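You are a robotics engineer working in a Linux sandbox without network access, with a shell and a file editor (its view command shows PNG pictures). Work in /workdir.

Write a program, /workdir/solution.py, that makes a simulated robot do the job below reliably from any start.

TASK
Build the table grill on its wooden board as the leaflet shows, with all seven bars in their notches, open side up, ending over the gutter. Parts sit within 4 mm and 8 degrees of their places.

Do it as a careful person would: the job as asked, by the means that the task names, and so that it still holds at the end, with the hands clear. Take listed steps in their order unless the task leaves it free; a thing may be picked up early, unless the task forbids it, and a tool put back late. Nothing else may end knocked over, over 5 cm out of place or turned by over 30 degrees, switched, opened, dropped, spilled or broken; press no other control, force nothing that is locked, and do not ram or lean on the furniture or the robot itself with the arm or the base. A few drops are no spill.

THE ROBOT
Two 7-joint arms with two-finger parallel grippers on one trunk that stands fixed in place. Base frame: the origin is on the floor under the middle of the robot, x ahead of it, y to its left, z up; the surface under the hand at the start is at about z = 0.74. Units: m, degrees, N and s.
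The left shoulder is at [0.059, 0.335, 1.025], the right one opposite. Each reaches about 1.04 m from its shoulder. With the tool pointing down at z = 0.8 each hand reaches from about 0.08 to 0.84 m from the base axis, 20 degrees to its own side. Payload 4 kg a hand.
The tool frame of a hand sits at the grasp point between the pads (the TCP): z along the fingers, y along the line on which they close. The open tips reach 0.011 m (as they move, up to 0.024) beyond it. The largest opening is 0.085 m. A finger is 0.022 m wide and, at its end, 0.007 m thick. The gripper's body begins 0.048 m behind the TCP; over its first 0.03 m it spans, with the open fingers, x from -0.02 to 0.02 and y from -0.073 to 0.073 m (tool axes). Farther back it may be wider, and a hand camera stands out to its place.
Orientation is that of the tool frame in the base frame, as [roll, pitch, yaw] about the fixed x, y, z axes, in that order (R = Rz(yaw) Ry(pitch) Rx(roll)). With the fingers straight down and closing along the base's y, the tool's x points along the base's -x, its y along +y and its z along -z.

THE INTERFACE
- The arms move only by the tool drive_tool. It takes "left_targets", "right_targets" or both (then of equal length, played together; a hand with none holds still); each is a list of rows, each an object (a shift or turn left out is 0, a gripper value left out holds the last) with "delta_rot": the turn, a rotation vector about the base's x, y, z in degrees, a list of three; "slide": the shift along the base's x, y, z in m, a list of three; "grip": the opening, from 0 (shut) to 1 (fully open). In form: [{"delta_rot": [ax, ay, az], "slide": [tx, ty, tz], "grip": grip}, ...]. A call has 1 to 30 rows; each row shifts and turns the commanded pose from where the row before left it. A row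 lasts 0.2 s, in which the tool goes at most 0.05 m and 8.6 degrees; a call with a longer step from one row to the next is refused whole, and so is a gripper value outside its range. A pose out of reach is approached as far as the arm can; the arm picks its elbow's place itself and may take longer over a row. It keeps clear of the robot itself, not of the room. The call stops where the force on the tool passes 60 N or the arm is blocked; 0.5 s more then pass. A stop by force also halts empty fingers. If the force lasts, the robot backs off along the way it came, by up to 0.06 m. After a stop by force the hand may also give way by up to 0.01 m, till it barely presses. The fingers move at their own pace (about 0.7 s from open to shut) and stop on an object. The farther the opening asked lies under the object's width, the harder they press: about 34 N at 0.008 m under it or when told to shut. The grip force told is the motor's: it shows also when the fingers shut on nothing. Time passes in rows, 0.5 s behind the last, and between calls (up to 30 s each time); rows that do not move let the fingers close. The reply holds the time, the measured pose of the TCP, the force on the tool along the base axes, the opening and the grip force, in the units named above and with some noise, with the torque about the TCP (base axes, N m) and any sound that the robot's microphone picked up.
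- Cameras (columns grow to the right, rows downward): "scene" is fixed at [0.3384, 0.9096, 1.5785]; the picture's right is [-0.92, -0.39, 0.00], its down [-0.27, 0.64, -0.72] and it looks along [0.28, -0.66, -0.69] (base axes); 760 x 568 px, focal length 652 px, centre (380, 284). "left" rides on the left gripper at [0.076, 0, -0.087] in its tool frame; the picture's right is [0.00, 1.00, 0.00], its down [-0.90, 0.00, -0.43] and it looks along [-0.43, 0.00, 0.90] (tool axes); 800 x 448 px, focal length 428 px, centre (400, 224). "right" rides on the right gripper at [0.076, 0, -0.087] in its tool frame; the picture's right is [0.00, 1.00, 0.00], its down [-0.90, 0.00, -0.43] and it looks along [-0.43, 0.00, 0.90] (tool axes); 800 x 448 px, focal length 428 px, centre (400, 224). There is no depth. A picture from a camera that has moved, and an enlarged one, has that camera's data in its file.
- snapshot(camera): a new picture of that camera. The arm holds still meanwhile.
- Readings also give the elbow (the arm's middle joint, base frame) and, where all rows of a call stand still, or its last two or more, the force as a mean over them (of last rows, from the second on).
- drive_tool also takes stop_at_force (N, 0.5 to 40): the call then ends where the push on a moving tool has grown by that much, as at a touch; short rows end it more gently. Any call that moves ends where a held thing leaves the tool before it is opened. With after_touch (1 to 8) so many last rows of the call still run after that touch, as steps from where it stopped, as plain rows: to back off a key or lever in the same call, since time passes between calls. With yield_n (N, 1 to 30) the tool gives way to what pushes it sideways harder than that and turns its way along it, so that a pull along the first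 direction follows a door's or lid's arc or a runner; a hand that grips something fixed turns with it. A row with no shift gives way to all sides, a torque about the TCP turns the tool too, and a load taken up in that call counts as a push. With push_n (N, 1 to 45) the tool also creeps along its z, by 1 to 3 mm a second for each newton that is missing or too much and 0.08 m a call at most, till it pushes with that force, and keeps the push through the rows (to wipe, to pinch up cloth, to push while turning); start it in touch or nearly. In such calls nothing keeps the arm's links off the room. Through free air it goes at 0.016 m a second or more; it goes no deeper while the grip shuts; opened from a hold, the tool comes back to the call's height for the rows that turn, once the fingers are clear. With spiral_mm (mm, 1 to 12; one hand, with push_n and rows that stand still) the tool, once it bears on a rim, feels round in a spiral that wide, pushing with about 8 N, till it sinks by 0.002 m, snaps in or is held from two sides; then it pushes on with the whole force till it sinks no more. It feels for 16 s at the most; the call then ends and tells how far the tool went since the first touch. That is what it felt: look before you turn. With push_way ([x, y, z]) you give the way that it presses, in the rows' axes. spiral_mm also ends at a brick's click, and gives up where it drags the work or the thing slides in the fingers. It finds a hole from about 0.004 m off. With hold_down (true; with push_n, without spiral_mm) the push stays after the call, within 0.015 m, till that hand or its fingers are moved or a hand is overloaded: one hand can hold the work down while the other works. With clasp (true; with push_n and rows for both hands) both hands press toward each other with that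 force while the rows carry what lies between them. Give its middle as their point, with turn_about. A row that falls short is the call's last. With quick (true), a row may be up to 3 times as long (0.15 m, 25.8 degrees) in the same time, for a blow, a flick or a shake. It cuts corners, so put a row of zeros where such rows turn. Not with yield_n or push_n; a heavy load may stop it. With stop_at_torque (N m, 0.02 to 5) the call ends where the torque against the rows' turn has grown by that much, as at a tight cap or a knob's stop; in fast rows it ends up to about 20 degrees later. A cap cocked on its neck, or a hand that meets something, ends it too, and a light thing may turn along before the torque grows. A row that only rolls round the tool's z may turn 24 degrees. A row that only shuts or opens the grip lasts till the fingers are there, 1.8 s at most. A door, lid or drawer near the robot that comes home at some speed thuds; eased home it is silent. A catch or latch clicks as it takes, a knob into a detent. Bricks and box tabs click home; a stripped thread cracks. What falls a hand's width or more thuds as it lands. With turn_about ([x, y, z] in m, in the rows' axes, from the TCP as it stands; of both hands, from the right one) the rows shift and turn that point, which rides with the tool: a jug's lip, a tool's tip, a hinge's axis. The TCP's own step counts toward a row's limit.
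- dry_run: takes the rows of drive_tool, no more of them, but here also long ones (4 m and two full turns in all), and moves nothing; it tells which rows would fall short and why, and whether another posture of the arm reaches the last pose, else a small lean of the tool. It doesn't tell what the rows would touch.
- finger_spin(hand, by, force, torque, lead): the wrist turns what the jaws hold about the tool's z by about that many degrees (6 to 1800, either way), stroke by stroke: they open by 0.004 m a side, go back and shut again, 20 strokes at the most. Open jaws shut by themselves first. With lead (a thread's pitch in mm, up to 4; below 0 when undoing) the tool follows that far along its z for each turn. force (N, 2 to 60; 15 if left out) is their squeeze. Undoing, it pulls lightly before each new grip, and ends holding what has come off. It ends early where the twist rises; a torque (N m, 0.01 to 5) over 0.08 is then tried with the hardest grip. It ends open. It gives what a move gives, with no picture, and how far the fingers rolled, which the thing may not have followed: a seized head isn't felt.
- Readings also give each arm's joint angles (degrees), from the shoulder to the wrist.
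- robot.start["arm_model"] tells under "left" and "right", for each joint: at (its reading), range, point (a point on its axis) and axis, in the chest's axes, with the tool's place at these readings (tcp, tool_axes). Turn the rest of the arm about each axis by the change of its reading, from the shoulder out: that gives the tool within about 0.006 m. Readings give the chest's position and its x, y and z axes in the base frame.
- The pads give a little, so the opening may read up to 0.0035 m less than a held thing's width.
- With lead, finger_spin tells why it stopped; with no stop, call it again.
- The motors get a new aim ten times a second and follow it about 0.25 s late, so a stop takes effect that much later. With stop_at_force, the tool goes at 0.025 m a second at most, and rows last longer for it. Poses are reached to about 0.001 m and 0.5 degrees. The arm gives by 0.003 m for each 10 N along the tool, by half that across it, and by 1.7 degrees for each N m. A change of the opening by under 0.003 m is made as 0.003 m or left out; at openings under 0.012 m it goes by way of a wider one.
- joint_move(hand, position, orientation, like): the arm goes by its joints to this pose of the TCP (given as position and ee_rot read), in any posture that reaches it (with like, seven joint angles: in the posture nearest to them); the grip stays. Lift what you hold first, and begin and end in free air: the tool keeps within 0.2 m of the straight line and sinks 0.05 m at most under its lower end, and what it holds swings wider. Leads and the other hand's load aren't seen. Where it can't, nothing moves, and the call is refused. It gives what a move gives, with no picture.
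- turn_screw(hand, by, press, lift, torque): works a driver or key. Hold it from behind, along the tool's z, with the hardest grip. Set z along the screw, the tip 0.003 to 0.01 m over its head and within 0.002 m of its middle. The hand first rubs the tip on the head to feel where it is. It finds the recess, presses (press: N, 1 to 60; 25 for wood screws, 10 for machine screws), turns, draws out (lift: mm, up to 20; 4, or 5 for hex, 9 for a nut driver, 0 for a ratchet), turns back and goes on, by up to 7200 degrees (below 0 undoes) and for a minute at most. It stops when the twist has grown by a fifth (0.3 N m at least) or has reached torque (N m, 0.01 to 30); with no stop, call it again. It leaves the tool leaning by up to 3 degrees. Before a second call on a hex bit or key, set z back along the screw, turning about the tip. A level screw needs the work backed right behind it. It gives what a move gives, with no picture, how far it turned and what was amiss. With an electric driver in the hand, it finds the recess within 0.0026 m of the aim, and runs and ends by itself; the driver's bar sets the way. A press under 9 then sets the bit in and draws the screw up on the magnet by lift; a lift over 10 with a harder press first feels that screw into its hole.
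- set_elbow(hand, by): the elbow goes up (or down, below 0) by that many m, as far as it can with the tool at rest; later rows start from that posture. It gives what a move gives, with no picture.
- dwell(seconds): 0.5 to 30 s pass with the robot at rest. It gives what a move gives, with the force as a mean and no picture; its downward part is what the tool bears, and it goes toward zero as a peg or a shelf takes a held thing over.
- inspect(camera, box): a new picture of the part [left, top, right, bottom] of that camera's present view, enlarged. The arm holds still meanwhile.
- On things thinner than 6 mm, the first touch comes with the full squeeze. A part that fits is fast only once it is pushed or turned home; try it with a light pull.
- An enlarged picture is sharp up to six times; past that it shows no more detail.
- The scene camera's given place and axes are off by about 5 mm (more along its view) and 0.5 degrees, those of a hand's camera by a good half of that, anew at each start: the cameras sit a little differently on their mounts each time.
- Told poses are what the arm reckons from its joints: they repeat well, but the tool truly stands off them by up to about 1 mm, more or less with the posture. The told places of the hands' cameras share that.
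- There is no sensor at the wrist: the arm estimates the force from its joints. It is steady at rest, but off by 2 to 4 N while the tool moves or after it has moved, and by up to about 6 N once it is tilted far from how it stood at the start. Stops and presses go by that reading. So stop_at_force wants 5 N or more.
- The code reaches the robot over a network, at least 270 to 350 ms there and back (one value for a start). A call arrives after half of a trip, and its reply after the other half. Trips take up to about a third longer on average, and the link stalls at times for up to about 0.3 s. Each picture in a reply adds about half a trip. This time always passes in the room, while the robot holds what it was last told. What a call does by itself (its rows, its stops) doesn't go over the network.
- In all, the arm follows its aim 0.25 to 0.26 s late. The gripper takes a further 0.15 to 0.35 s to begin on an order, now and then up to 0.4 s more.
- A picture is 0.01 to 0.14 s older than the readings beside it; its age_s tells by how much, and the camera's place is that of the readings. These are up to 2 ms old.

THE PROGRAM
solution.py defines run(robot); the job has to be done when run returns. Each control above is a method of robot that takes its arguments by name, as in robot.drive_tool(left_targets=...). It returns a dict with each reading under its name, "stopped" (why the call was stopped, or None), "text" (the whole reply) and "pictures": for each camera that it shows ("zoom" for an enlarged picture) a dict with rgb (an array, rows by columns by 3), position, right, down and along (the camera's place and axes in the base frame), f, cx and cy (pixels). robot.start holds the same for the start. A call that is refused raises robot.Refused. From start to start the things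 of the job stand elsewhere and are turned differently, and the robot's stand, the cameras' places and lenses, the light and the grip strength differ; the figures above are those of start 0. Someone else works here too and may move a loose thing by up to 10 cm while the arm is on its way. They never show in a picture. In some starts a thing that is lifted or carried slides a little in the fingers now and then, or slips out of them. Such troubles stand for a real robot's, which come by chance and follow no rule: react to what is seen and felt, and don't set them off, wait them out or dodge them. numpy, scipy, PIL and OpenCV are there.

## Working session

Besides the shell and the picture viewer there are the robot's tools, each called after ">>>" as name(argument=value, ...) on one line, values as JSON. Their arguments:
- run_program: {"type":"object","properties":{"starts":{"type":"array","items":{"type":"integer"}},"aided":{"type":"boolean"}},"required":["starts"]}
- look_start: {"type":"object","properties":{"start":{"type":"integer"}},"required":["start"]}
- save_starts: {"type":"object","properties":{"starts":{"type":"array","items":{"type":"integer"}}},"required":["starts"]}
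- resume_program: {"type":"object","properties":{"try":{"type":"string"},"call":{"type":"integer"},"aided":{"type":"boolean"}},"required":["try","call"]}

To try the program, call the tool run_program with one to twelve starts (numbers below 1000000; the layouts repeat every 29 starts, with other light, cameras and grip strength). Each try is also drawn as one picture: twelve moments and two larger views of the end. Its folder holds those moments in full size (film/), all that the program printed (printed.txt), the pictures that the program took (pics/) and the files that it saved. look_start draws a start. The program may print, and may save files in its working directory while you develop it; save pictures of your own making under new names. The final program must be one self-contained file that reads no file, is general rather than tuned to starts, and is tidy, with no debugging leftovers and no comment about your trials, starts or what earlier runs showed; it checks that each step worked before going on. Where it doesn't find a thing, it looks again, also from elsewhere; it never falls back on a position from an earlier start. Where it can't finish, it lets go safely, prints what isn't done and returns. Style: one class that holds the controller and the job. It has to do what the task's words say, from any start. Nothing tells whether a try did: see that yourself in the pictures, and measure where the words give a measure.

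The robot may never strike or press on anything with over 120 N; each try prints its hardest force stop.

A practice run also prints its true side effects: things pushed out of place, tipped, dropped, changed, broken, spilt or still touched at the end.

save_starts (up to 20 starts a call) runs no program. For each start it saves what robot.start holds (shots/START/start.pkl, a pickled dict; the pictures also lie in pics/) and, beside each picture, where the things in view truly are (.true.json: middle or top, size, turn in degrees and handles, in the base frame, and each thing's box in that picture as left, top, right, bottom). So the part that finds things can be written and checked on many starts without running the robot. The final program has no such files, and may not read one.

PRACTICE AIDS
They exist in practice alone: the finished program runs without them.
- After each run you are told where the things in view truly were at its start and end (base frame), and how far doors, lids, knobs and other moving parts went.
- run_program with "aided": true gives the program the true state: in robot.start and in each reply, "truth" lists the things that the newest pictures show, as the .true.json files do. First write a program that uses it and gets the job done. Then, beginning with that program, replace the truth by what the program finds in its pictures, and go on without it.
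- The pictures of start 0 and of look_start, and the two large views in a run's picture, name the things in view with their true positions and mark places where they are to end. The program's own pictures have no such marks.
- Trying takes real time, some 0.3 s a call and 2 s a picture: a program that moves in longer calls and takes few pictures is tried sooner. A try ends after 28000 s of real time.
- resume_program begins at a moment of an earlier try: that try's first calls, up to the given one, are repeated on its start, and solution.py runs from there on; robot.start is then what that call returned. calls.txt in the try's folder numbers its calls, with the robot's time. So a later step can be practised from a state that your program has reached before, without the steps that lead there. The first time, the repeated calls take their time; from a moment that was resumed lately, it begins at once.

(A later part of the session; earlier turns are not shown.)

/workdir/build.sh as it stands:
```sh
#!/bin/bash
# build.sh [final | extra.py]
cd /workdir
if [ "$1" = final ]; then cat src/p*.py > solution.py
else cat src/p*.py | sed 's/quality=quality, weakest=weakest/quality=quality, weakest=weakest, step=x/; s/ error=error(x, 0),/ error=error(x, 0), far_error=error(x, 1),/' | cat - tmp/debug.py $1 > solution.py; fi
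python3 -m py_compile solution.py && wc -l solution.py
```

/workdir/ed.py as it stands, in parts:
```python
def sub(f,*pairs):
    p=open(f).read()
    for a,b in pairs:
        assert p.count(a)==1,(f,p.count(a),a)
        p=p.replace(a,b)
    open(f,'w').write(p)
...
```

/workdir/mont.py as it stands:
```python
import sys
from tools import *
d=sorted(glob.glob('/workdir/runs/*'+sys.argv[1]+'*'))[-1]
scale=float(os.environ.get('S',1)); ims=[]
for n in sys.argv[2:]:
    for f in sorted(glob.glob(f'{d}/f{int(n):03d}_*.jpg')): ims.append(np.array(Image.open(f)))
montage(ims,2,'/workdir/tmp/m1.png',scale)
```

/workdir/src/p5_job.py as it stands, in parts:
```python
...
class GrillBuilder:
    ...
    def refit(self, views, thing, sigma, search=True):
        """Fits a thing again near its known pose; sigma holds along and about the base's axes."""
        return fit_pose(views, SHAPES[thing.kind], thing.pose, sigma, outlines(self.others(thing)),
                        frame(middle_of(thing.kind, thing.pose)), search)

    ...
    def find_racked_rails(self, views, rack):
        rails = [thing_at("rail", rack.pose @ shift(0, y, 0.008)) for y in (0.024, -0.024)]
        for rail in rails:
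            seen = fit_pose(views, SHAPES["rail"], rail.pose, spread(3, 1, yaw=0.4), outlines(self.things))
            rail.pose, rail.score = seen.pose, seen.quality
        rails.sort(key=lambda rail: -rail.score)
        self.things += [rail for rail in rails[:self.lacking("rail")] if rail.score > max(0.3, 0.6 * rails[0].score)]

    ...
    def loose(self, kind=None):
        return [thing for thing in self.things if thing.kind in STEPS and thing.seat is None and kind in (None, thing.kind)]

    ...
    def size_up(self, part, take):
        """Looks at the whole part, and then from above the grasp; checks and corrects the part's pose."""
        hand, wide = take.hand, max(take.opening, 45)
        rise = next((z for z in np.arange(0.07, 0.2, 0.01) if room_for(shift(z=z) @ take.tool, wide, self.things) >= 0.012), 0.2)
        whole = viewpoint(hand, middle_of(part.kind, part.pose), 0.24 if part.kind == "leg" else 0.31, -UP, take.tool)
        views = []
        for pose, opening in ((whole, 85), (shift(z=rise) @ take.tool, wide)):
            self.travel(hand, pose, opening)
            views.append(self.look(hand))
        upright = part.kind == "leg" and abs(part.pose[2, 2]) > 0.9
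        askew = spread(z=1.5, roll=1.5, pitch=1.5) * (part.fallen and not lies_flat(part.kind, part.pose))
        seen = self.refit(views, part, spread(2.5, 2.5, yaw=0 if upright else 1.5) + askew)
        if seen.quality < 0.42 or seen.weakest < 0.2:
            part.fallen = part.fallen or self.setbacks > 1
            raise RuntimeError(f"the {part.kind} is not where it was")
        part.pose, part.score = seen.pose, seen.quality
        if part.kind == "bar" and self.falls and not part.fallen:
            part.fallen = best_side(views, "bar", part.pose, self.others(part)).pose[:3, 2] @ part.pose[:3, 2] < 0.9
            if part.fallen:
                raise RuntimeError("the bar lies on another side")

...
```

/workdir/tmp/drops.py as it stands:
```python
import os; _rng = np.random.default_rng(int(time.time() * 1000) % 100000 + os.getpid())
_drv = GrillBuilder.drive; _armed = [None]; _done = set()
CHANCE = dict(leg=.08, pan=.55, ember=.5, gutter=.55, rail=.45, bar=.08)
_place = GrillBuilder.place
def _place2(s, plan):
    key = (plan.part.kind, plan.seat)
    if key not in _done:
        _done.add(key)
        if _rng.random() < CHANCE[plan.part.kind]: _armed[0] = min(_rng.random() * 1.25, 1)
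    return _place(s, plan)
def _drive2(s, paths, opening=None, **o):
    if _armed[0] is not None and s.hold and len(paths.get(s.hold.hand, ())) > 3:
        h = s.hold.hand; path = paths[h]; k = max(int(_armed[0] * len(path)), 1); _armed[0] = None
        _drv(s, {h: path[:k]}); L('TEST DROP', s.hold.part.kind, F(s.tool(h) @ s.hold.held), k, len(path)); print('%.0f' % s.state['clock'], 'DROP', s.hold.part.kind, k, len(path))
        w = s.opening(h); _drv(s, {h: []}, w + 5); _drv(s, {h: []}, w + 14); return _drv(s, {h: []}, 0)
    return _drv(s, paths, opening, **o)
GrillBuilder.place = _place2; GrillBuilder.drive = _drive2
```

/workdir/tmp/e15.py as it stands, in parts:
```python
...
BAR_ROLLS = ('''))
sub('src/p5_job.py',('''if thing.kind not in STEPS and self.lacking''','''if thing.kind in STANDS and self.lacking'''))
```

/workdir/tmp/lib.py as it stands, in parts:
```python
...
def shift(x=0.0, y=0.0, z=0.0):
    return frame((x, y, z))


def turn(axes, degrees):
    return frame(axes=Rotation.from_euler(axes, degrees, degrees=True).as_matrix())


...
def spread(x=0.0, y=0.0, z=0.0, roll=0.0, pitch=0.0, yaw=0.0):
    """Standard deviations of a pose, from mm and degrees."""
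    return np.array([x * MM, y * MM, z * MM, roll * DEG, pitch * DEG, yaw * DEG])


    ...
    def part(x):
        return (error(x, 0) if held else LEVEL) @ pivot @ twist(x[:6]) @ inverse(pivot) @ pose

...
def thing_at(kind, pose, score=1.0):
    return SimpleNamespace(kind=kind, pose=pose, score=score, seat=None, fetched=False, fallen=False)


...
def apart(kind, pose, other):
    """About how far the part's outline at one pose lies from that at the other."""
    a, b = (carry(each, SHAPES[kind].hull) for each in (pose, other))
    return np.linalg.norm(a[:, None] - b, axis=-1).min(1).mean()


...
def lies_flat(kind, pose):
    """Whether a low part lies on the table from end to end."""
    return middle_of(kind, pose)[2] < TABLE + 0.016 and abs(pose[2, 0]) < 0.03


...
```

```bash
cd /workdir; for a in "44 500 860" "15 455 640" "60 605 860" "63 735 1200" "92 550 720"; do set -- $a; echo "== $1"; ./lg 029 $1 $2 $3 150 | grep "HUNT#\|TROUBLE\|DROP\|PLAN\|fit#[0-9]* rail q" | sed 's/ around.*//; s/ take .*//' | head -14; done
```

```text
== 44
 501.9 TEST DROP rail [674.1 -177.2 820.9|-0.2 0 -92.9]
 506.5 TROUBLE in drive : the fingers are empty
 544.8 HUNT#39 rail ev 596 q 0.64 w 0.43 [673.8 -181.4 749.4|0.3 -0.1 87.1] TRUE(0 0 -2 h-1)
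 544.8 PLAN rail cost 7.5 seat 0 part [673.8 -181.4 749.4|0.3 -0.1 87.1]
 582 fit#40 rail q 0.57 w 0.26 (-0.1 0 -1.5|-0.1 0.2 0) [673.6 -181.4 747.9|0.5 0 87.1] TRUE(0 0 -0 h-0)
 617.1 PLAN rail cost 0.7 seat 1 part [673.4 -181.4 748|0 0 87.1]
 625.2 fit#45 rail q 0.10 w 0.05 (0 -1.1 0|0 0 0) [673.5 -182.5 748|0 0 87.1] TRUE(49 1 -0 h0)
 625.2 TROUBLE in pick : the rail is not where it was
 645.6 PLAN rail cost 0.9 seat 1 part [721.5 -181.6 748|0 0 87.1]
 674.2 fit#46 rail q 0.63 w 0.28 (0.8 0.6 0|0 0 0.1) [722.2 -181.1 748|0 0 87.2] TRUE(-0 0 -0 h0)
 686.9 TEST DROP rail [721.8 -175.9 808.9|0.1 -0.1 87.1]
 691.5 TROUBLE in drive : the fingers are empty
 730.4 HUNT#47 rail ev 631 q 0.66 w 0.46 [722.6 -176.5 748.6|-0.2 0.1 87] TRUE(-1 0 -1 h-0)
 779 HUNT#48 bar ev 543 q 0.59 w 0.08 [706.9 187.5 763.8|-7 1.6 89.8] TRUE(-159 -265 -24 h-6)
== 15
 459.8 TEST DROP rail [665.2 -169.9 800.8|0 -0.3 -92.5]
 464.2 TROUBLE in drive : the fingers are empty
 500.2 HUNT#38 rail ev 863 q 0.72 w 0.46 [665.2 -171.2 760.4|0.3 -0.1 89] TRUE(-1 0 -1 h-0)
 500.2 PLAN rail cost 3.4 seat 0 part [721.7 -181.8 748|0 0 87.4]
 531 fit#39 rail q 0.58 w 0.38 (1 0.9 0|0 0 0.1) [722.7 -180.9 748|0 0 87.5] TRUE(-1 -0 -0 h0)
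 563.5 PLAN rail cost 0.7 seat 1 part [665.2 -171.2 760.4|0.3 -0.1 89]
 572.5 fit#44 rail q 0.51 w 0.18 (-0.1 0 -0.6|0.2 -0.1 -0.1) [665.1 -171.1 759.8|0.2 -0.3 88.9] TRUE(-1 0 -0 h-1)
 572.5 TROUBLE in pick : the rail is not where it was
 610.9 HUNT#45 rail ev 925 q 0.76 w 0.52 [665.1 -170.9 760.3|0.1 -0.2 89.1] TRUE(-1 -0 -1 h-1)
 610.9 PLAN rail cost 0.9 seat 1 part [665.1 -170.9 760.3|0.1 -0.2 89.1]
 635.8 fit#46 rail q 0.57 w 0.23 (0.1 -0.2 -0.7|-0.3 -0.2 0) [665.3 -171.2 759.6|-0.2 0.1 89.1] TRUE(-1 0 -0 h-0)
== 60
 608.2 TEST DROP rail [705.4 -350.2 808.5|0 0.3 -82.9]
 612.6 TROUBLE in drive : the fingers are empty
 648.8 HUNT#45 rail ev 831 q 0.72 w 0.44 [703.5 -350.9 758.8|0.4 -0.1 97.1] TRUE(1 -0 1 h-1)
 648.8 PLAN rail cost 2.2 seat 0 part [703.5 -350.9 758.8|0.4 -0.1 97.1]
 686.1 fit#46 rail q 0.57 w 0.14 (-0.5 0.1 0|0.3 0.2 0) [702.9 -350.7 758.8|0.6 -0.4 97.1] TRUE(2 -0 1 h-2)
 686.1 TROUBLE in pick : the rail is not where it was
 722.6 HUNT#47 rail ev 782 q 0.72 w 0.51 [703.3 -350.8 759|0.4 0.1 97.2] TRUE(2 -0 0 h-0)
 722.6 PLAN rail cost 5.3 seat 0 part [703.3 -350.8 759|0.4 0.1 97.2]
 758.2 fit#48 rail q 0.52 w 0.10 (-0.4 -0.2 -0.9|0.3 0.6 0) [702.6 -350.9 758.1|1 -0.3 97.2] TRUE(2 -0 1 h-1)
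 758.2 TROUBLE in pick : the rail is not where it was
 798.8 HUNT#49 rail ev 199 q 0.53 w 0.42 [755.5 -338.7 746.1|0.2 0.1 97.1] TRUE(0 -0 1 h-0)
 798.8 PLAN rail cost 2.1 seat 0 part [703.7 -348.6 748|0 0 97.2]
 836.2 fit#50 rail q 0.67 w 0.23 (-1 2.4 0|0 0 0) [702.7 -346.2 748|0 0 97.1] TRUE(2 -5 12 h0)
== 63
 743.7 TROUBLE in drive : the fingers are empty
 780.7 HUNT#47 rail ev 845 q 0.72 w 0.55 [744.1 -290.5 759.5|0.3 0 95.3] TRUE(-0 0 -0 h-0)
 780.7 PLAN rail cost 6.3 seat 0 part [744.1 -290.5 759.5|0.3 0 95.3]
 817.7 fit#48 rail q 0.62 w 0.19 (-0.1 -0.5 -0.6|-0.2 -0.3 0) [744 -291.1 758.9|0.1 0.1 95.3] TRUE(-0 1 1 h-1)
 817.7 TROUBLE in pick : the rail is not where it was
 856.4 HUNT#49 rail ev 321 q 0.58 w 0.49 [786.1 -286.8 747.4|0.2 0 94.8] TRUE(-0 1 0 h-0)
 900.8 HUNT#50 bar ev -112 q 0.22 w 0.07 [712.8 118 813.4|-86 37 92.9] TRUE(-184 -259 -66 h-96)
 900.8 TROUBLE in choose : no rail can be found and reached
 975.1 HUNT#51 rail ev 874 q 0.74 w 0.52 [743.9 -290.8 759.7|0.5 0.1 95.3] TRUE(-0 1 -0 h-0)
 975.1 PLAN rail cost 2.8 seat 0 part [743.9 -290.8 759.7|0.5 0.1 95.3]
1012.1 fit#52 rail q 0.67 w 0.35 (0 0 -0.7|-0.2 -0.4 0) [743.9 -290.8 759.1|0.1 0.3 95.3] TRUE(0 1 0 h-1)
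1044 PLAN rail cost 1.7 seat 1 part [785.8 -285.7 748|0 0 94.9]
1052.3 fit#57 rail q 0.65 w 0.40 (0.4 -0.8 0|0 0 0.1) [786.3 -286.5 748|0 0 95] TRUE(-0 1 -0 h0)
1064.5 TEST DROP rail [790.8 -284.6 795.7|-7.2 0.1 94.8]
== 92
 554.8 TEST DROP rail [737 -292.7 802.5|0.1 0.1 95]
 559.1 TROUBLE in drive : the fingers are empty
 595.1 HUNT#45 rail ev 651 q 0.69 w 0.47 [740.7 -295.7 748.2|0.4 0 95.1] TRUE(0 -0 -1 h-0)
 595.1 PLAN rail cost 6.4 seat 0 part [740.7 -295.7 748.2|0.4 0 95.1]
 623.3 fit#46 rail q 0.54 w 0.12 (-0.2 0.2 -0.5|0.1 -0.1 -0.1) [740.5 -295.5 747.8|0.3 -0.1 95] TRUE(0 -1 -0 h-0)
 623.3 TROUBLE in pick : the rail is not where it was
 660.3 HUNT#47 rail ev 368 q 0.61 w 0.48 [787.5 -285.3 748.2|0.1 0 95] TRUE(0 -1 -1 h-0)
 704.3 HUNT#48 bar ev 206 q 0.38 w 0.00 [706 126.7 762.4|-3.8 0.6 90.5] TRUE(-184 -268 -22 h-2)
 704.3 PLAN rail cost 2.9 seat 0 part [740.9 -296.4 748|0 0 95]
```

```bash
cd /workdir && cat > tmp/e16.py <<'E'
from ed import sub
sub('src/p5_job.py',
('''        askew = spread(z=1.5, roll=1.5, pitch=1.5) * (part.fallen and not lies_flat(part.kind, part.pose))
        seen = self.refit(views, part, spread(2.5, 2.5, yaw=0 if upright else 1.5) + askew)
''','''        sigma = spread(2.5, 2.5, yaw=0 if upright else 1.5)
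        askew = part.fallen and not lies_flat(part.kind, part.pose)
        if askew:
            part.pose = self.refit(views, part, sigma + spread(z=1.5, roll=1.5, pitch=1.5)).pose
        seen = self.refit(views, part, sigma, not askew)
'''),
('''        rails = [thing_at("rail", rack.pose @ shift(0, y, 0.008)) for y in (0.024, -0.024)]
''','''        slots = [rack.pose @ shift(0, y, 0.008) for y in (0.024, -0.024)]
        rails = [thing_at("rail", slot) for slot in slots
                 if all(apart("rail", slot, fallen.pose) > 0.018 for fallen in self.loose("rail"))]
'''))
E
PYTHONPATH=. python3 tmp/e16.py; cat > tmp/t69.py <<'E'
from dev import *
A=shift(0,0,.008)
for name,B in (('same',A@shift(.005,0,0)),('post',A@shift(.008,.006,.012)),('turned',A@turn('z',180)@shift(.01,.004,.012)),('other slot',A@shift(0,.048,0)),('flat beside',shift(0,.005,.025)@turn('x',-90)),('flat across',shift(0,-.017,.025)@turn('x',-90))):
    print(name,round(apart('rail',A,B)*1000,1))
E
./py tmp/t69.py; ./lg 029 63 205 460 150 | grep "HUNT#\|TROUBLE\|DROP\|PLAN" | sed 's/ around.*//; s/ put .*//' | head; echo; ./lg 029 99 375 600 150 | grep "HUNT#\|TROUBLE\|DROP\|PLAN" | sed 's/ around.*//; s/ put .*//' | head; echo;  ./lg 029 44 185 330 150 | grep "HUNT#\|TROUBLE\|DROP\|PLAN" | sed 's/ around.*//; s/ put .*//' | head -5;  ./lg 029 63 1060 1250 150 | grep "HUNT#\|TROUBLE\|DROP\|PLAN" | sed 's/ around.*//; s/ put .*//'; grep " thing bar" runs/029_start63/log.txt | awk '$1>1200' | head -8 | cut -c1-100
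```

```text
same 5.0
post 11.6
turned 11.7
other slot 46.0
flat beside 15.2
flat across 12.9
 210.6 TROUBLE in drive : the fingers are empty
 246.4 HUNT#18 leg ev 79 q 0.52 w 0.47 [542.4 234.8 750.1|-179 89.6 -170.9] TRUE(-0 -1 -0 h8)
 246.4 PLAN leg cost 2.6 seat 0 part [542.4 234.8 750.1|-179 89.6 -170.9] take left [566 238.1 769.5|180 35.4 8] 19 39
 283.1 TROUBLE in drive : the fingers are empty
 321.6 HUNT#20 leg ev 75 q 0.50 w 0.46 [577.4 250.4 749.5|1.7 89.9 14] TRUE(1 1 0 h2)
 348.1 HUNT#21 bar ev -477 q 0.12 w 0.04 [694 -74 810.2|-177.3 -36.7 102.2] TRUE(-138 -119 -56 h-95)
 348.1 PLAN leg cost 2.4 seat 0 part [577.4 250.4 749.5|1.7 89.9 14] take left [554.2 245.4 769|-180 -35.1 12.4] 19 39
 394.8 PLAN pan cost 0.7 seat 0 part [700.5 437.5 740|0 0 121.7] take left [767.3 479 784.3|-180 20 121.7] 3 23

 421.1 HUNT#33 gutter ev 728 q 0.72 w 0.64 [618.8 350.1 753.4|-89.8 0 179.9] TRUE(0 -0 -0 h-0)
 421.1 PLAN gutter cost 7 seat 0 part [618.8 350.1 753.4|-89.8 0 179.9] take left [666.8 340.1 766.7|179.8 0 -0.1] 20 40
 480.6 TROUBLE in check_hold : the gutter is not between the fingers
 555.3 HUNT#36 gutter ev 865 q 0.79 w 0.71 [555 368.4 753.2|90 0 14.9] TRUE(0 0 -0 h-0)
 555.3 PLAN gutter cost 5.8 seat 0 part [555 368.4 753.2|90 0 14.9] take left [603.9 371 766.5|180 0 14.9] 20 40

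 189.6 TROUBLE in pick : the leg is not where it was
 238.7 HUNT#17 leg ev 118 q 0.57 w 0.49 [495.5 148.1 756.5|5.3 66.5 1.2] TRUE(0 1 0 h16)
 238.7 PLAN leg cost 0.8 seat 2 part [495.5 148.1 756.5|5.3 66.5 1.2] take left [505.8 147 769.6|-177.8 16.6 -3.1] 19 39
 281.2 PLAN pan cost 0.2 seat 0 part [823.8 459.7 740|0 0 -90.3] take left [745.1 460 784.3|-180 10 -90.3] 3 23
1064.5 TEST DROP rail [790.8 -284.6 795.7|-7.2 0.1 94.8]
1069 TROUBLE in drive : the fingers are empty
1105.7 HUNT#58 rail ev 824 q 0.71 w 0.48 [782.9 -292.3 754.8|0.1 4.6 92.7] TRUE(0 1 1 h2)
1151.6 HUNT#59 bar ev -8 q 0.51 w 0.12 [691.6 98.1 763.2|-1.3 -1.2 96.7] TRUE(-170 -239 -23 h-4)
1151.6 TROUBLE in survey : a part is missing
1202 HUNT#60 rail ev 838 q 0.69 w 0.53 [782.7 -292.4 755|0.1 4.6 92.7] TRUE(0 1 1 h2)
1241 HUNT#61 bar ev -131 q 0.26 w 0.06 [698.4 114 812.4|127.4 33.9 94.2] TRUE(-184 -253 -60 h-91)
1241 PLAN rail cost 1.8 seat 1 part [782.7 -292.4 755|0.1 4.6 92.7] take right [779.4 -289.7 789|173.1 4.6 92.7] 4 24
1241.0     thing bar [519.7 -348.4 740.0|0.0 0.0 177.5] None 0.39
1241.0     thing bar [520.7 -140.8 740.0|0.0 0.0 175.6] None 0.38
1241.0     thing bar [539.6 -410.3 740.0|0.0 0.0 170.5] None 0.38
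1241.0     thing bar [606.2 -245.2 740.0|0.0 0.0 -0.0] None 0.38
1241.0     thing bar [596.5 -306.2 740.0|0.0 0.0 4.4] None 0.38
1241.0     thing bar [554.8 -184.8 740.0|0.0 0.0 3.0] None 0.26
1241.0     thing bar [623.5 -497.1 740.0|0.0 0.0 152.7] None 0.16
```

```bash
cd /workdir && sed -e 's/^CHANCE = .*/CHANCE = dict(leg=.15, pan=.35, ember=.3, gutter=.7, rail=.45, bar=.2)/' -e 's/min(_rng.random() \* 1.25, 1)/_rng.random() * .6/' tmp/drops.py > tmp/drops5.py && echo "import warnings; warnings.simplefilter('ignore')" >> tmp/drops5.py && ./build.sh tmp/drops5.py
```

```text
1988 solution.py
```

>>> run_program(starts=[87,90,93,96,101,94], aided=true)

```text
start 87: the program ran to its end; ended at 1095 s after 552 calls; force stops 0; side effects: none; picture: runs/030_start87/film.png
truly, at the start (base frame, m): wooden grill board middle [0.639, 0.139, 0.752], turned 109.0 degrees; steel grill leg middle [0.431, 0.265, 0.772], turned 55.0 degrees; steel grill leg middle [0.478, 0.282, 0.772], turned 113.0 degrees; steel grill leg middle [0.442, -0.177, 0.772], turned 3.0 degrees; steel grill leg middle [0.423, 0.077, 0.772], turned 170.0 degrees; black fire pan middle [0.707, 0.467, 0.78], turned 162.0 degrees; brown ember pan middle [0.496, 0.46, 0.752], turned -87.0 degrees; brass grease gutter middle [0.806, -0.043, 0.75], turned -88.0 degrees; notched rail middle [0.692, -0.192, 0.765], turned -87.0 degrees; notched rail middle [0.74, -0.19, 0.765], turned -87.0 degrees; steel channel bar middle [0.547, -0.138, 0.748], turned 69.0 degrees; steel channel bar middle [0.405, -0.031, 0.748], turned 179.0 degrees; steel channel bar middle [0.548, -0.058, 0.748], turned -93.0 degrees; steel channel bar middle [0.555, -0.202, 0.748], turned -89.0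 degrees; steel channel bar middle [0.502, -0.246, 0.748], turned -83.0 degrees; steel channel bar middle [0.534, -0.301, 0.748], turned -89.0 degrees
truly, at the end (base frame, m): wooden grill board middle [0.639, 0.139, 0.752], turned 109.0 degrees; steel grill leg middle [0.549, 0.219, 0.784], turned -15.0 degrees; steel grill leg middle [0.616, 0.02, 0.784], turned 113.0 degrees; steel grill leg middle [0.73, 0.058, 0.784], turned -75.0 degrees; black fire pan middle [0.625, 0.133, 0.844], turned -71.0 degrees; brown ember pan middle [0.64, 0.137, 0.819], turned 108.0 degrees; brass grease gutter middle [0.55, 0.108, 0.841], turned -71.0 degrees; notched rail middle [0.686, 0.153, 0.851], turned -71.0 degrees; notched rail middle [0.595, 0.122, 0.851], turned -72.0 degrees; steel channel bar middle [0.622, 0.167, 0.868], turned 109.0 degrees; steel channel bar middle [0.611, 0.197, 0.868], turned -71.0 degrees; steel channel bar middle [0.6, 0.229, 0.868], turned -71.0 degrees; steel channel bar middle [0.653, 0.073, 0.868], turned -71.0 degrees; steel channel bar middle [0.663, 0.041, 0.868], turned -71.0 degrees; steel channel bar middle [0.642, 0.104, 0.868], turned -72.0 degrees; steel channel bar middle [0.632, 0.135, 0.868], turned 109.0 degrees
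64 DROP leg 3 11
69 TROUBLE drive the fingers are empty
388 DROP ember 2 34
392 TROUBLE drive the fingers are empty
524 DROP gutter 2 19
528 TROUBLE drive the fingers are empty
end 1095.1 seated 16

start 90: the program ran to its end; ended at 1672 s after 726 calls; force stops 0; side effects: none; picture: runs/030_start90/film.png
truly, at the start (base frame, m): wooden grill board middle [0.619, -0.009, 0.752], turned -90.0 degrees; steel grill leg middle [0.501, 0.013, 0.772], turned -95.0 degrees; steel grill leg middle [0.685, 0.216, 0.772], turned -121.0 degrees; steel grill leg middle [0.494, 0.129, 0.772], turned -86.0 degrees; steel grill leg middle [0.473, -0.115, 0.772], turned 12.0 degrees; black fire pan middle [0.795, 0.414, 0.78], turned 96.0 degrees; brown ember pan middle [0.604, 0.344, 0.752], turned -107.0 degrees; brass grease gutter middle [0.762, -0.031, 0.75], turned -80.0 degrees; notched rail middle [0.685, -0.299, 0.765], turned -96.0 degrees; notched rail middle [0.733, -0.305, 0.765], turned -96.0 degrees; steel channel bar middle [0.56, -0.182, 0.748], turned -89.0 degrees; steel channel bar middle [0.506, -0.232, 0.748], turned -91.0 degrees; steel channel bar middle [0.534, -0.265, 0.748], turned -90.0 degrees; steel channel bar middle [0.515, -0.32, 0.748], turned -102.0 degrees; steel channel bar middle [0.582, -0.558, 0.748], turned -127.0 degrees; steel channel bar middle [0.48, -0.396, 0.748], turned 79.0 degrees
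truly, at the end (base frame, m): wooden grill board middle [0.619, -0.009, 0.752], turned -90.0 degrees; steel grill leg middle [0.56, -0.115, 0.784], turned -5.0 degrees; steel grill leg middle [0.679, 0.096, 0.784], turned 153.0 degrees; steel grill leg middle [0.559, 0.095, 0.784], turned -169.0 degrees; steel grill leg middle [0.681, -0.113, 0.784], turned -62.0 degrees; black fire pan middle [0.605, -0.009, 0.844], turned -90.0 degrees; brown ember pan middle [0.621, -0.009, 0.819], turned -89.0 degrees; brass grease gutter middle [0.526, -0.011, 0.841], turned 91.0 degrees; notched rail middle [0.65, -0.293, 0.742], turned -97.0 degrees; notched rail middle [0.669, -0.009, 0.851], turned -90.0 degrees; steel channel bar middle [0.421, -0.121, 0.748], turned 0.0 degrees; steel channel bar middle [0.506, -0.232, 0.748], turned -91.0 degrees; steel channel bar middle [0.534, -0.265, 0.748], turned -90.0 degrees; steel channel bar middle [0.515, -0.32, 0.748], turned -102.0 degrees; steel channel bar middle [0.582, -0.558, 0.748], turned -127.0 degrees; steel channel bar middle [0.48, -0.396, 0.748], turned 79.0 degrees
127 DROP leg 3 6
132 TROUBLE drive the fingers are empty
314 DROP leg 1 7
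319 TROUBLE drive the fingers are empty
578 DROP ember 6 18
583 TROUBLE drive the fingers are empty
707 DROP gutter 4 21
711 TROUBLE drive the fingers are empty
834 DROP rail 1 18
839 TROUBLE drive the fingers are empty
915 TROUBLE drive the fingers are empty
1013 TROUBLE choose no rail can be found and reached
1061 TROUBLE choose no rail can be found and reached
1119 TROUBLE choose no rail can be found and reached
1182 TROUBLE choose no rail can be found and reached
1240 TROUBLE choose no rail can be found and reached
1298 TROUBLE choose no rail can be found and reached
1359 TROUBLE choose no rail can be found and reached
1415 TROUBLE choose no rail can be found and reached
1473 TROUBLE choose no rail can be found and reached
1529 TROUBLE choose no rail can be found and reached
1582 TROUBLE choose no rail can be found and reached
1644 TROUBLE choose no rail can be found and reached
not done: rail, bar, bar, bar, bar, bar, bar, bar
end 1671.8 seated 8

start 93: the program ran to its end; ended at 1565 s after 718 calls; force stops 0; side effects: none; picture: runs/030_start93/film.png
truly, at the start (base frame, m): wooden grill board middle [0.709, 0.053, 0.752], turned -89.0 degrees; steel grill leg middle [0.512, 0.419, 0.772], turned 74.0 degrees; steel grill leg middle [0.627, 0.224, 0.772], turned 125.0 degrees; steel grill leg middle [0.707, -0.118, 0.772], turned -173.0 degrees; steel grill leg middle [0.59, 0.136, 0.772], turned 173.0 degrees; black fire pan middle [0.765, 0.457, 0.78], turned 22.0 degrees; brown ember pan middle [0.547, 0.3, 0.752], turned -95.0 degrees; brass grease gutter middle [0.851, 0.009, 0.75], turned 87.0 degrees; notched rail middle [0.757, -0.269, 0.765], turned -94.0 degrees; notched rail middle [0.805, -0.273, 0.765], turned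 -94.0 degrees; steel channel bar middle [0.576, -0.112, 0.748], turned -89.0 degrees; steel channel bar middle [0.576, -0.187, 0.748], turned -87.0 degrees; steel channel bar middle [0.7, -0.258, 0.748], turned -5.0 degrees; steel channel bar middle [0.466, -0.204, 0.748], turned 180.0 degrees; steel channel bar middle [0.556, -0.324, 0.748], turned -95.0 degrees; steel channel bar middle [0.608, -0.471, 0.748], turned 119.0 degrees
truly, at the end (base frame, m): wooden grill board middle [0.709, 0.053, 0.752], turned -89.0 degrees; steel grill leg middle [0.648, 0.157, 0.784], turned 105.0 degrees; steel grill leg middle [0.65, -0.053, 0.784], turned -72.0 degrees; steel grill leg middle [0.77, -0.052, 0.784], turned 158.0 degrees; steel grill leg middle [0.768, 0.158, 0.784], turned 35.0 degrees; black fire pan middle [0.692, 0.052, 0.844], turned -89.0 degrees; brown ember pan middle [0.709, 0.052, 0.819], turned 91.0 degrees; brass grease gutter middle [0.613, 0.05, 0.841], turned 90.0 degrees; notched rail middle [0.757, 0.053, 0.851], turned -89.0 degrees; notched rail middle [0.661, 0.051, 0.851], turned -89.0 degrees; steel channel bar middle [0.699, 0.151, 0.868], turned -90.0 degrees; steel channel bar middle [0.698, 0.118, 0.868], turned -89.0 degrees; steel channel bar middle [0.699, 0.085, 0.868], turned -89.0 degrees; steel channel bar middle [0.7, 0.052, 0.868], turned -89.0 degrees; steel channel bar middle [0.7, -0.014, 0.868], turned -89.0 degrees; steel channel bar middle [0.7, 0.019, 0.868], turned 91.0 degrees
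63 DROP leg 4 13
67 TROUBLE drive the fingers are empty
301 DROP leg 16 30
306 TROUBLE drive the fingers are empty
472 DROP pan 13 23
477 TROUBLE drive the fingers are empty
575 TROUBLE survey a part is missing
768 TROUBLE drive the fingers are empty
979 DROP rail 1 19
983 TROUBLE drive the fingers are empty
1288 DROP bar 12 22
1293 TROUBLE drive the fingers are empty
end 1564.8 seated 16

start 96: the program ran to its end; ended at 1244 s after 578 calls; force stops 0; side effects: asado gutter was dropped, not set down; asado rail1 was dropped, not set down; asado box was dropped, not set down; picture: runs/030_start96/film.png
truly, at the start (base frame, m): wooden grill board middle [0.589, 0.137, 0.752], turned -86.0 degrees; steel grill leg middle [0.368, 0.43, 0.772], turned -80.0 degrees; steel grill leg middle [0.373, 0.005, 0.772], turned -130.0 degrees; steel grill leg middle [0.413, 0.008, 0.772], turned 86.0 degrees; steel grill leg middle [0.46, -0.021, 0.772], turned 138.0 degrees; black fire pan middle [0.647, 0.503, 0.78], turned 82.0 degrees; brown ember pan middle [0.457, 0.42, 0.752], turned -93.0 degrees; brass grease gutter middle [0.758, 0.106, 0.75], turned -83.0 degrees; notched rail middle [0.63, -0.175, 0.765], turned -101.0 degrees; notched rail middle [0.678, -0.184, 0.765], turned -101.0 degrees; steel channel bar middle [0.859, -0.093, 0.748], turned -160.0 degrees; steel channel bar middle [0.457, -0.079, 0.748], turned -91.0 degrees; steel channel bar middle [0.459, -0.123, 0.748], turned -93.0 degrees; steel channel bar middle [0.475, -0.167, 0.748], turned -90.0 degrees; steel channel bar middle [0.488, -0.214, 0.748], turned -84.0 degrees; steel channel bar middle [0.562, -0.388, 0.748], turned -108.0 degrees
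truly, at the end (base frame, m): wooden grill board middle [0.589, 0.137, 0.752], turned -86.0 degrees; steel grill leg middle [0.523, 0.237, 0.784], turned -166.0 degrees; steel grill leg middle [0.537, 0.028, 0.784], turned -50.0 degrees; steel grill leg middle [0.657, 0.037, 0.784], turned 150.0 degrees; steel grill leg middle [0.642, 0.246, 0.784], turned -158.0 degrees; black fire pan middle [0.575, 0.136, 0.844], turned -86.0 degrees; brown ember pan middle [0.591, 0.137, 0.819], turned 94.0 degrees; brass grease gutter middle [0.496, 0.13, 0.841], turned -86.0 degrees; notched rail middle [0.543, 0.134, 0.851], turned -86.0 degrees; notched rail middle [0.639, 0.141, 0.851], turned -86.0 degrees; steel channel bar middle [0.589, 0.038, 0.868], turned -86.0 degrees; steel channel bar middle [0.575, 0.235, 0.868], turned -86.0 degrees; steel channel bar middle [0.578, 0.202, 0.868], turned -86.0 degrees; steel channel bar middle [0.58, 0.17, 0.868], turned -86.0 degrees; steel channel bar middle [0.581, 0.137, 0.868], turned 95.0 degrees; steel channel bar middle [0.586, 0.071, 0.868], turned -86.0 degrees
254 DROP pan 6 30
258 TROUBLE drive the fingers are empty
443 DROP gutter 6 17
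448 TROUBLE drive the fingers are empty
577 DROP rail 7 18
582 TROUBLE drive the fingers are empty
702 DROP rail 6 19
706 TROUBLE drive the fingers are empty
end 1243.8 seated 16

start 101: the program ran to its end; ended at 1476 s after 675 calls; force stops 0; side effects: none; picture: runs/030_start101/film.png
truly, at the start (base frame, m): wooden grill board middle [0.612, 0.013, 0.752], turned -90.0 degrees; steel grill leg middle [0.433, 0.181, 0.772], turned 70.0 degrees; steel grill leg middle [0.674, -0.159, 0.772], turned 74.0 degrees; steel grill leg middle [0.682, 0.191, 0.772], turned -143.0 degrees; steel grill leg middle [0.427, 0.14, 0.772], turned 90.0 degrees; black fire pan middle [0.765, 0.4, 0.78], turned -138.0 degrees; brown ember pan middle [0.51, 0.348, 0.752], turned -120.0 degrees; brass grease gutter middle [0.775, 0.038, 0.75], turned -96.0 degrees; notched rail middle [0.664, -0.358, 0.765], turned -87.0 degrees; notched rail middle [0.712, -0.355, 0.765], turned -87.0 degrees; steel channel bar middle [0.513, -0.164, 0.748], turned -94.0 degrees; steel channel bar middle [0.53, -0.231, 0.748], turned -89.0 degrees; steel channel bar middle [0.515, -0.265, 0.748], turned -89.0 degrees; steel channel bar middle [0.541, -0.311, 0.748], turned -83.0 degrees; steel channel bar middle [0.539, -0.359, 0.748], turned -91.0 degrees; steel channel bar middle [0.53, -0.523, 0.748], turned -110.0 degrees
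truly, at the end (base frame, m): wooden grill board middle [0.612, 0.013, 0.752], turned -90.0 degrees; steel grill leg middle [0.551, -0.092, 0.784], turned 85.0 degrees; steel grill leg middle [0.671, -0.092, 0.784], turned 90.0 degrees; black fire pan middle [0.597, 0.013, 0.844], turned -91.0 degrees; brown ember pan middle [0.612, 0.012, 0.819], turned 89.0 degrees; brass grease gutter middle [0.518, 0.014, 0.841], turned -91.0 degrees; notched rail middle [0.661, 0.012, 0.851], turned -91.0 degrees; notched rail middle [0.565, 0.013, 0.851], turned -91.0 degrees; steel channel bar middle [0.605, 0.079, 0.868], turned -91.0 degrees; steel channel bar middle [0.604, -0.052, 0.868], turned -91.0 degrees; steel channel bar middle [0.605, 0.112, 0.868], turned 89.0 degrees; steel channel bar middle [0.605, 0.046, 0.868], turned -91.0 degrees; steel channel bar middle [0.604, 0.013, 0.868], turned -91.0 degrees; steel channel bar middle [0.603, -0.085, 0.868], turned -91.0 degrees; steel channel bar middle [0.604, -0.02, 0.868], turned 89.0 degrees; pine rail rest middle [0.686, -0.356, 0.75], turned -87.0 degrees
352 DROP gutter 1 17
356 TROUBLE drive the fingers are empty
487 DROP rail 5 20
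492 TROUBLE drive the fingers are empty
659 DROP bar 1 17
664 TROUBLE drive the fingers are empty
800 DROP bar 4 20
805 TROUBLE drive the fingers are empty
1155 DROP bar 11 22
1159 TROUBLE drive the fingers are empty
1332 TROUBLE check_bars the bar does not lie in its seat
end 1475.9 seated 16

start 94: the program ran to its end; ended at 1145 s after 566 calls; force stops 0; side effects: none; picture: runs/030_start94/film.png
truly, at the start (base frame, m): wooden grill board middle [0.596, 0.154, 0.752], turned -89.0 degrees; steel grill leg middle [0.52, 0.341, 0.772], turned -72.0 degrees; steel grill leg middle [0.412, 0.183, 0.772], turned -103.0 degrees; steel grill leg middle [0.624, -0.094, 0.772], turned -104.0 degrees; steel grill leg middle [0.576, -0.093, 0.772], turned 158.0 degrees; black fire pan middle [0.676, 0.498, 0.78], turned 9.0 degrees; brown ember pan middle [0.48, 0.46, 0.752], turned -90.0 degrees; brass grease gutter middle [0.793, 0.205, 0.75], turned -90.0 degrees; notched rail middle [0.687, -0.159, 0.765], turned -90.0 degrees; notched rail middle [0.735, -0.158, 0.765], turned -90.0 degrees; steel channel bar middle [0.552, -0.036, 0.748], turned -92.0 degrees; steel channel bar middle [0.688, -0.393, 0.748], turned 39.0 degrees; steel channel bar middle [0.827, -0.143, 0.748], turned -158.0 degrees; steel channel bar middle [0.572, -0.148, 0.748], turned 76.0 degrees; steel channel bar middle [0.534, -0.205, 0.748], turned -91.0 degrees; steel channel bar middle [0.564, -0.26, 0.748], turned -98.0 degrees
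truly, at the end (base frame, m): wooden grill board middle [0.596, 0.154, 0.752], turned -89.0 degrees; steel grill leg middle [0.653, 0.261, 0.784], turned -71.0 degrees; steel grill leg middle [0.533, 0.258, 0.784], turned 171.0 degrees; steel grill leg middle [0.659, 0.051, 0.784], turned -73.0 degrees; steel grill leg middle [0.539, 0.047, 0.784], turned 174.0 degrees; black fire pan middle [0.58, 0.154, 0.844], turned -88.0 degrees; brown ember pan middle [0.596, 0.155, 0.819], turned -88.0 degrees; brass grease gutter middle [0.502, 0.151, 0.841], turned -88.0 degrees; notched rail middle [0.644, 0.156, 0.851], turned -88.0 degrees; notched rail middle [0.548, 0.153, 0.851], turned -89.0 degrees; steel channel bar middle [0.585, 0.253, 0.868], turned -88.0 degrees; steel channel bar middle [0.587, 0.155, 0.868], turned 92.0 degrees; steel channel bar middle [0.59, 0.056, 0.868], turned 92.0 degrees; steel channel bar middle [0.585, 0.22, 0.868], turned 92.0 degrees; steel channel bar middle [0.588, 0.122, 0.868], turned 92.0 degrees; steel channel bar middle [0.586, 0.187, 0.868], turned 92.0 degrees
241 TROUBLE drive the fingers are empty
325 DROP pan 1 19
330 TROUBLE drive the fingers are empty
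457 DROP ember 3 36
461 TROUBLE drive the fingers are empty
573 DROP gutter 4 18
578 TROUBLE drive the fingers are empty
end 1145.0 seated 16
```

```bash
cd /workdir; ./lg 030 90 830 1200 230 | grep "HUNT#\|TROUBLE\|DROP\|PLAN\|fit#\|HAND\|PLACE" | sed 's/ around.*//' | head -16; echo; ./lg 030 101 1150 1480 170 | grep "HUNT#\|TROUBLE\|DROP\|PLAN\|CHECK" | sed 's/ around.*//; s/ take.*//' | head -16; ls runs/030_start90/c1*.pkl | head -3; ./py mont.py 030_start90 $(./lg 030 90 1000 1070 | grep -o "HUNT#[0-9]*" | tail -1 | tr -dc 0-9)
```

```text
 833.1 PLACE
 834.4 TEST DROP rail [685.2 -299.6 800|0.2 -0.1 -96.7] 1 18
 838.6 TROUBLE in drive : the fingers are empty
 878.7 HUNT#58 rail ev 599 q 0.71 w 0.55 [684.6 -299.4 748|0.3 0.2 83.3] TRUE(-1 -1 -1 h-1)
 878.7 PLAN rail cost 2.5 seat 0 part [684.6 -299.4 748|0.3 0.2 83.3] take right [684.8 -299.3 788.4|-179.7 0.2 83.3] 4 24 put right [665.2 -8.4 874.2|174 0 90.3] 11 meet False held [0 0 40.4|180 0 180] cpu 0.6
 900.4 fit#59 rail q 0.62 w 0.32 (-0.1 -0.1 -0.1|0.2 -0.3 0.1) [684.6 -299.4 747.9|-0.1 -0.1 83.3] TRUE(-1 -1 -0 h-0)
 900.4 fit#60 rail q 0.70 w 0.45 (0 0 0|0 0 0) [684.6 -299.4 747.9|-0.1 -0.1 83.3] TRUE(-1 -1 -0 h-0)
 911.5 PLACE
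 915 TROUBLE in drive : the fingers are empty
 954.9 HUNT#61 rail ev 1001 q 0.89 w 0.88 [667.8 -295.1 741.8|90.9 -0.1 -96.4] TRUE(-0 -1 1 h-1)
 954.9 PLAN rail cost 2.3 seat 0 part [733.1 -304.9 748|0 0 83.7] take right [732.7 -309.1 794|-180 -10 83.7] 4 24 put right [665 -12.6 879.8|173.9 -9.9 91.5] 16 meet False held [-3.8 0 46|180 -10 0] cpu 4.4
 980.7 fit#62 rail q 0.71 w 0.47 (0.1 0.2 0|0 0 0) [733.2 -304.6 748|0 0 83.7] TRUE(-0 -0 -0 h0)
 991.7 PLACE
 996.5 fit#63 rail held q 0.35 w 0.14 base 0.58 (0 -0.1 0.4|0 -0.4 0.1) TRUE(0 -0 -0 h-2)
1001.4 fit#64 rail held q 0.58 w 0.35 base 0.57 (0 0 0|0.1 0.2 0.1) TRUE(0 -0 -1 h1)
1006.3 fit#65 rail held q 0.65 w 0.48 base 0.57 (0 0 0.2|0.6 -0.3 0) TRUE(0 -1 0 h-2)

1154.6 TEST DROP bar [549.7 -387.8 919.5|0 -0.1 165.5] 11 22
1159.2 TROUBLE in drive : the fingers are empty
1197.6 HUNT#84 bar ev 604 q 0.61 w 0.49 [550 -388.6 739.5|0.1 -0.1 164.9] TRUE(0 1 1 h-0)
1220.2 HUNT#85 bar ev 115 q 0.64 w 0.55 [530 -232 739.4|-0.8 -0.1 1.3] TRUE(0 1 1 h-0)
1220.2 PLAN bar cost 1.8 seat 5 part [530 -232 739.4|-0.8 -0.1 1.3]
1274.7 PLAN bar cost 1.9 seat 6 part [550 -388.6 739.5|0.1 -0.1 164.9]
1322.2 CHECK_BARS
1331.5 TROUBLE in check_bars : the bar does not lie in its seat
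1366.5 HUNT#97 bar ev -210 q 0.60 w 0.51 [607.7 72.5 878.4|95.2 -1.6 178.2] TRUE(-3 -1 -10 h-5)
1366.5 PLAN bar cost 2.9 seat 0 part [514.6 -265.5 740|0 0 0.9]
1440.7 CHECK_BARS
runs/030_start90/c1012.pkl
runs/030_start90/c1061.pkl
runs/030_start90/c1118.pkl
```

View /workdir/tmp/m1.png

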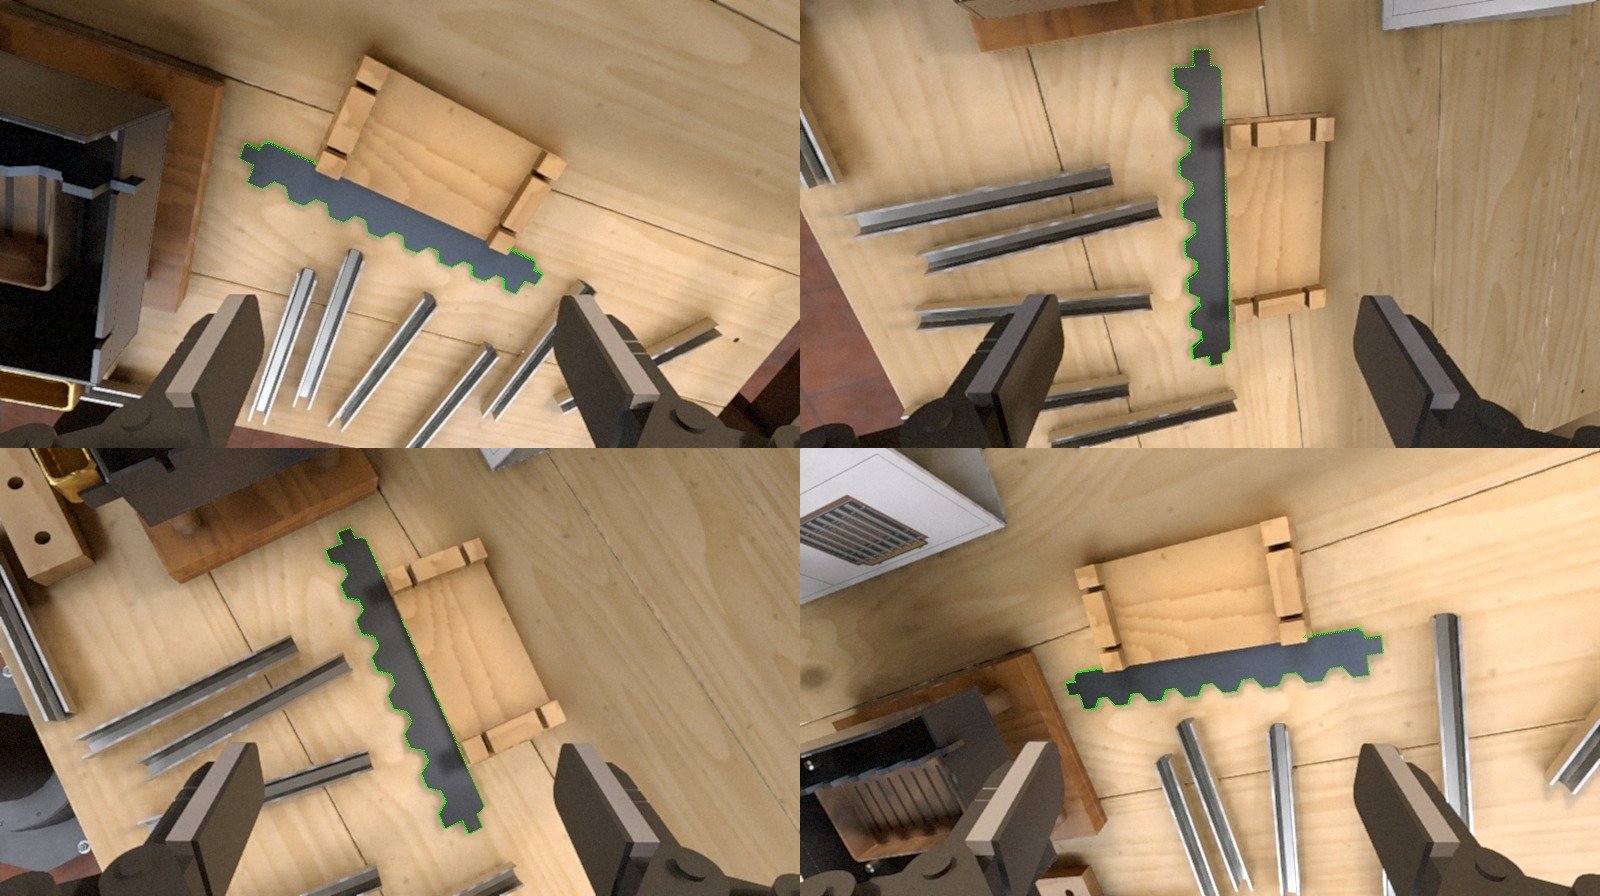

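```bash
cd /workdir && ./lg 030 101 640 900 190 | grep "HUNT#\|TROUBLE\|DROP\|PLAN\|thing bar" | sed 's/ around.*//; s/ take.*//' | head -16; grep " thing bar" runs/030_start101/log.txt | awk '$1>660 && $1<900' | sed 's/  */ /g' | cut -c1-90; ./lg 030 101 1320 1335 170; grep -n "def rail_shape" -A8 src/p1_shapes.py; grep -n "^NOTCHES" src/p1_shapes.py
```

```text
 659.3 TEST DROP bar [513.1 -163.5 790.9|0.2 -0.2 -3.8] 1 17
 664 TROUBLE in drive : the fingers are empty
 702.8 HUNT#52 bar ev 799 q 0.61 w 0.53 [513.2 -163.5 740|-0.2 -0.1 176.2] TRUE(1 1 0 h-0)
 702.8 PLAN bar cost 1.2 seat 0 part [513.2 -163.5 740|-0.2 -0.1 176.2]
 765.5 PLAN bar cost 2.5 seat 1 part [540.9 -311.2 740|0 0 7]
 800 TEST DROP bar [540.8 -311.9 855.9|0 -0.2 -173.1] 4 20
 804.6 TROUBLE in drive : the fingers are empty
 842.8 HUNT#59 bar ev 636 q 0.58 w 0.51 [541.1 -311.4 739.9|0.3 0.2 6.5] TRUE(-0 -1 0 h-1)
 879 HUNT#60 bar ev 244 q 0.50 w 0.25 [518 -273.2 764.9|-95.2 0.3 0.8] TRUE(-3 0 -16 h-2)
 702.8 thing bar [513.2 -163.5 740.0|-0.2 -0.1 176.2] None 1.00
 702.8 thing bar [525.3 -434.3 740.0|0.0 0.0 173.9] None 0.46
 702.8 thing bar [514.6 -265.4 740.0|0.0 0.0 0.9] None 0.45
 702.8 thing bar [538.7 -359.0 740.0|0.0 0.0 -0.7] None 0.45
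 702.8 thing bar [540.9 -311.2 740.0|0.0 0.0 7.0] None 0.44
 702.8 thing bar [530.2 -231.7 740.0|0.0 0.0 1.3] None 0.38
 702.8 thing bar [528.8 -524.6 740.0|0.0 0.0 158.4] None 0.38
1322.2 drive r [602.1 -86 950.5|-179.3 -0.1 -0.6] n7 err (-0.3 0.2 -2.7|0 0 0) w 20.4 F [ 0.7 0.3 -1.5] 
1322.2 fit#95 bar free q 0.82 w 0.64 base 0.72 (0.2 0.1 -0.2|-0.3 -0.1 0.1) TRUE(0 -0 0 h-0)
1322.2 MISFIT bar True [0.2 0.1 -0.2|-0.3 -0.1 0.1]
1322.2 CHECK_BARS
1322.2 PARK
1328 drive r [531.6 -333.4 1152|-165.2 23 -84.5] n13 err (-0.1 -0.5 0|0.1 0.1 -0.4) w 85.2 F [ 0.5 0. -0.3] q [ 12 17 42 77 -38 91 -59] 
1331.5 drive l [575.6 68.4 1018.4|-179.9 -25.6 19.5] n11 err (-0.1 0.3 -0.4|0.1 -0.1 -0.5) w 85.2 F [-1.2 -0.2 -1.4] q [ 62 31 39 81 0 56 -49] 
1331.5 fit#96 bar free q 0.25 w 0.05 base 0.75 (10.7 -0.6 -1.7|0.2 -0.3 -0.7) TRUE(-11 -32 2 h-1)
1331.5 TROUBLE in check_bars : the bar does not lie in its seat
1331.5 BACK_OFF
1331.5 SURVEY
136:def rail_shape():
137-    body = prism([(-118, 0), (118, 0), (121, 4), (121, 26), (-121, 26), (-121, 4)], 1, -2, 2)
138-    teeth = [prism([(x + 4.5, 26), (x + 28.5, 26), (x + 22.5, 35), (x + 10.5, 35)], 1, -2, 2) for x in NOTCHES[:-1]]
139-    end = [prism([(103.5, 26), (121, 26), (121, 35), (109.5, 35)], 1, -2, 2), box(121, 132, -2, 2, 8, 20)]
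140-    return make_shape([body] + teeth + mirrored(end, 0), pitch=1.2)
141-
142-
143-def rack_shape(full):
144-    posts = [box(62, 78, -21, 21, 8, 24)] + mirrored([box(62, 78, 27, 41, 8, 24)], 1)
94:NOTCHES = [33 * k for k in range(-3, 4)]
```

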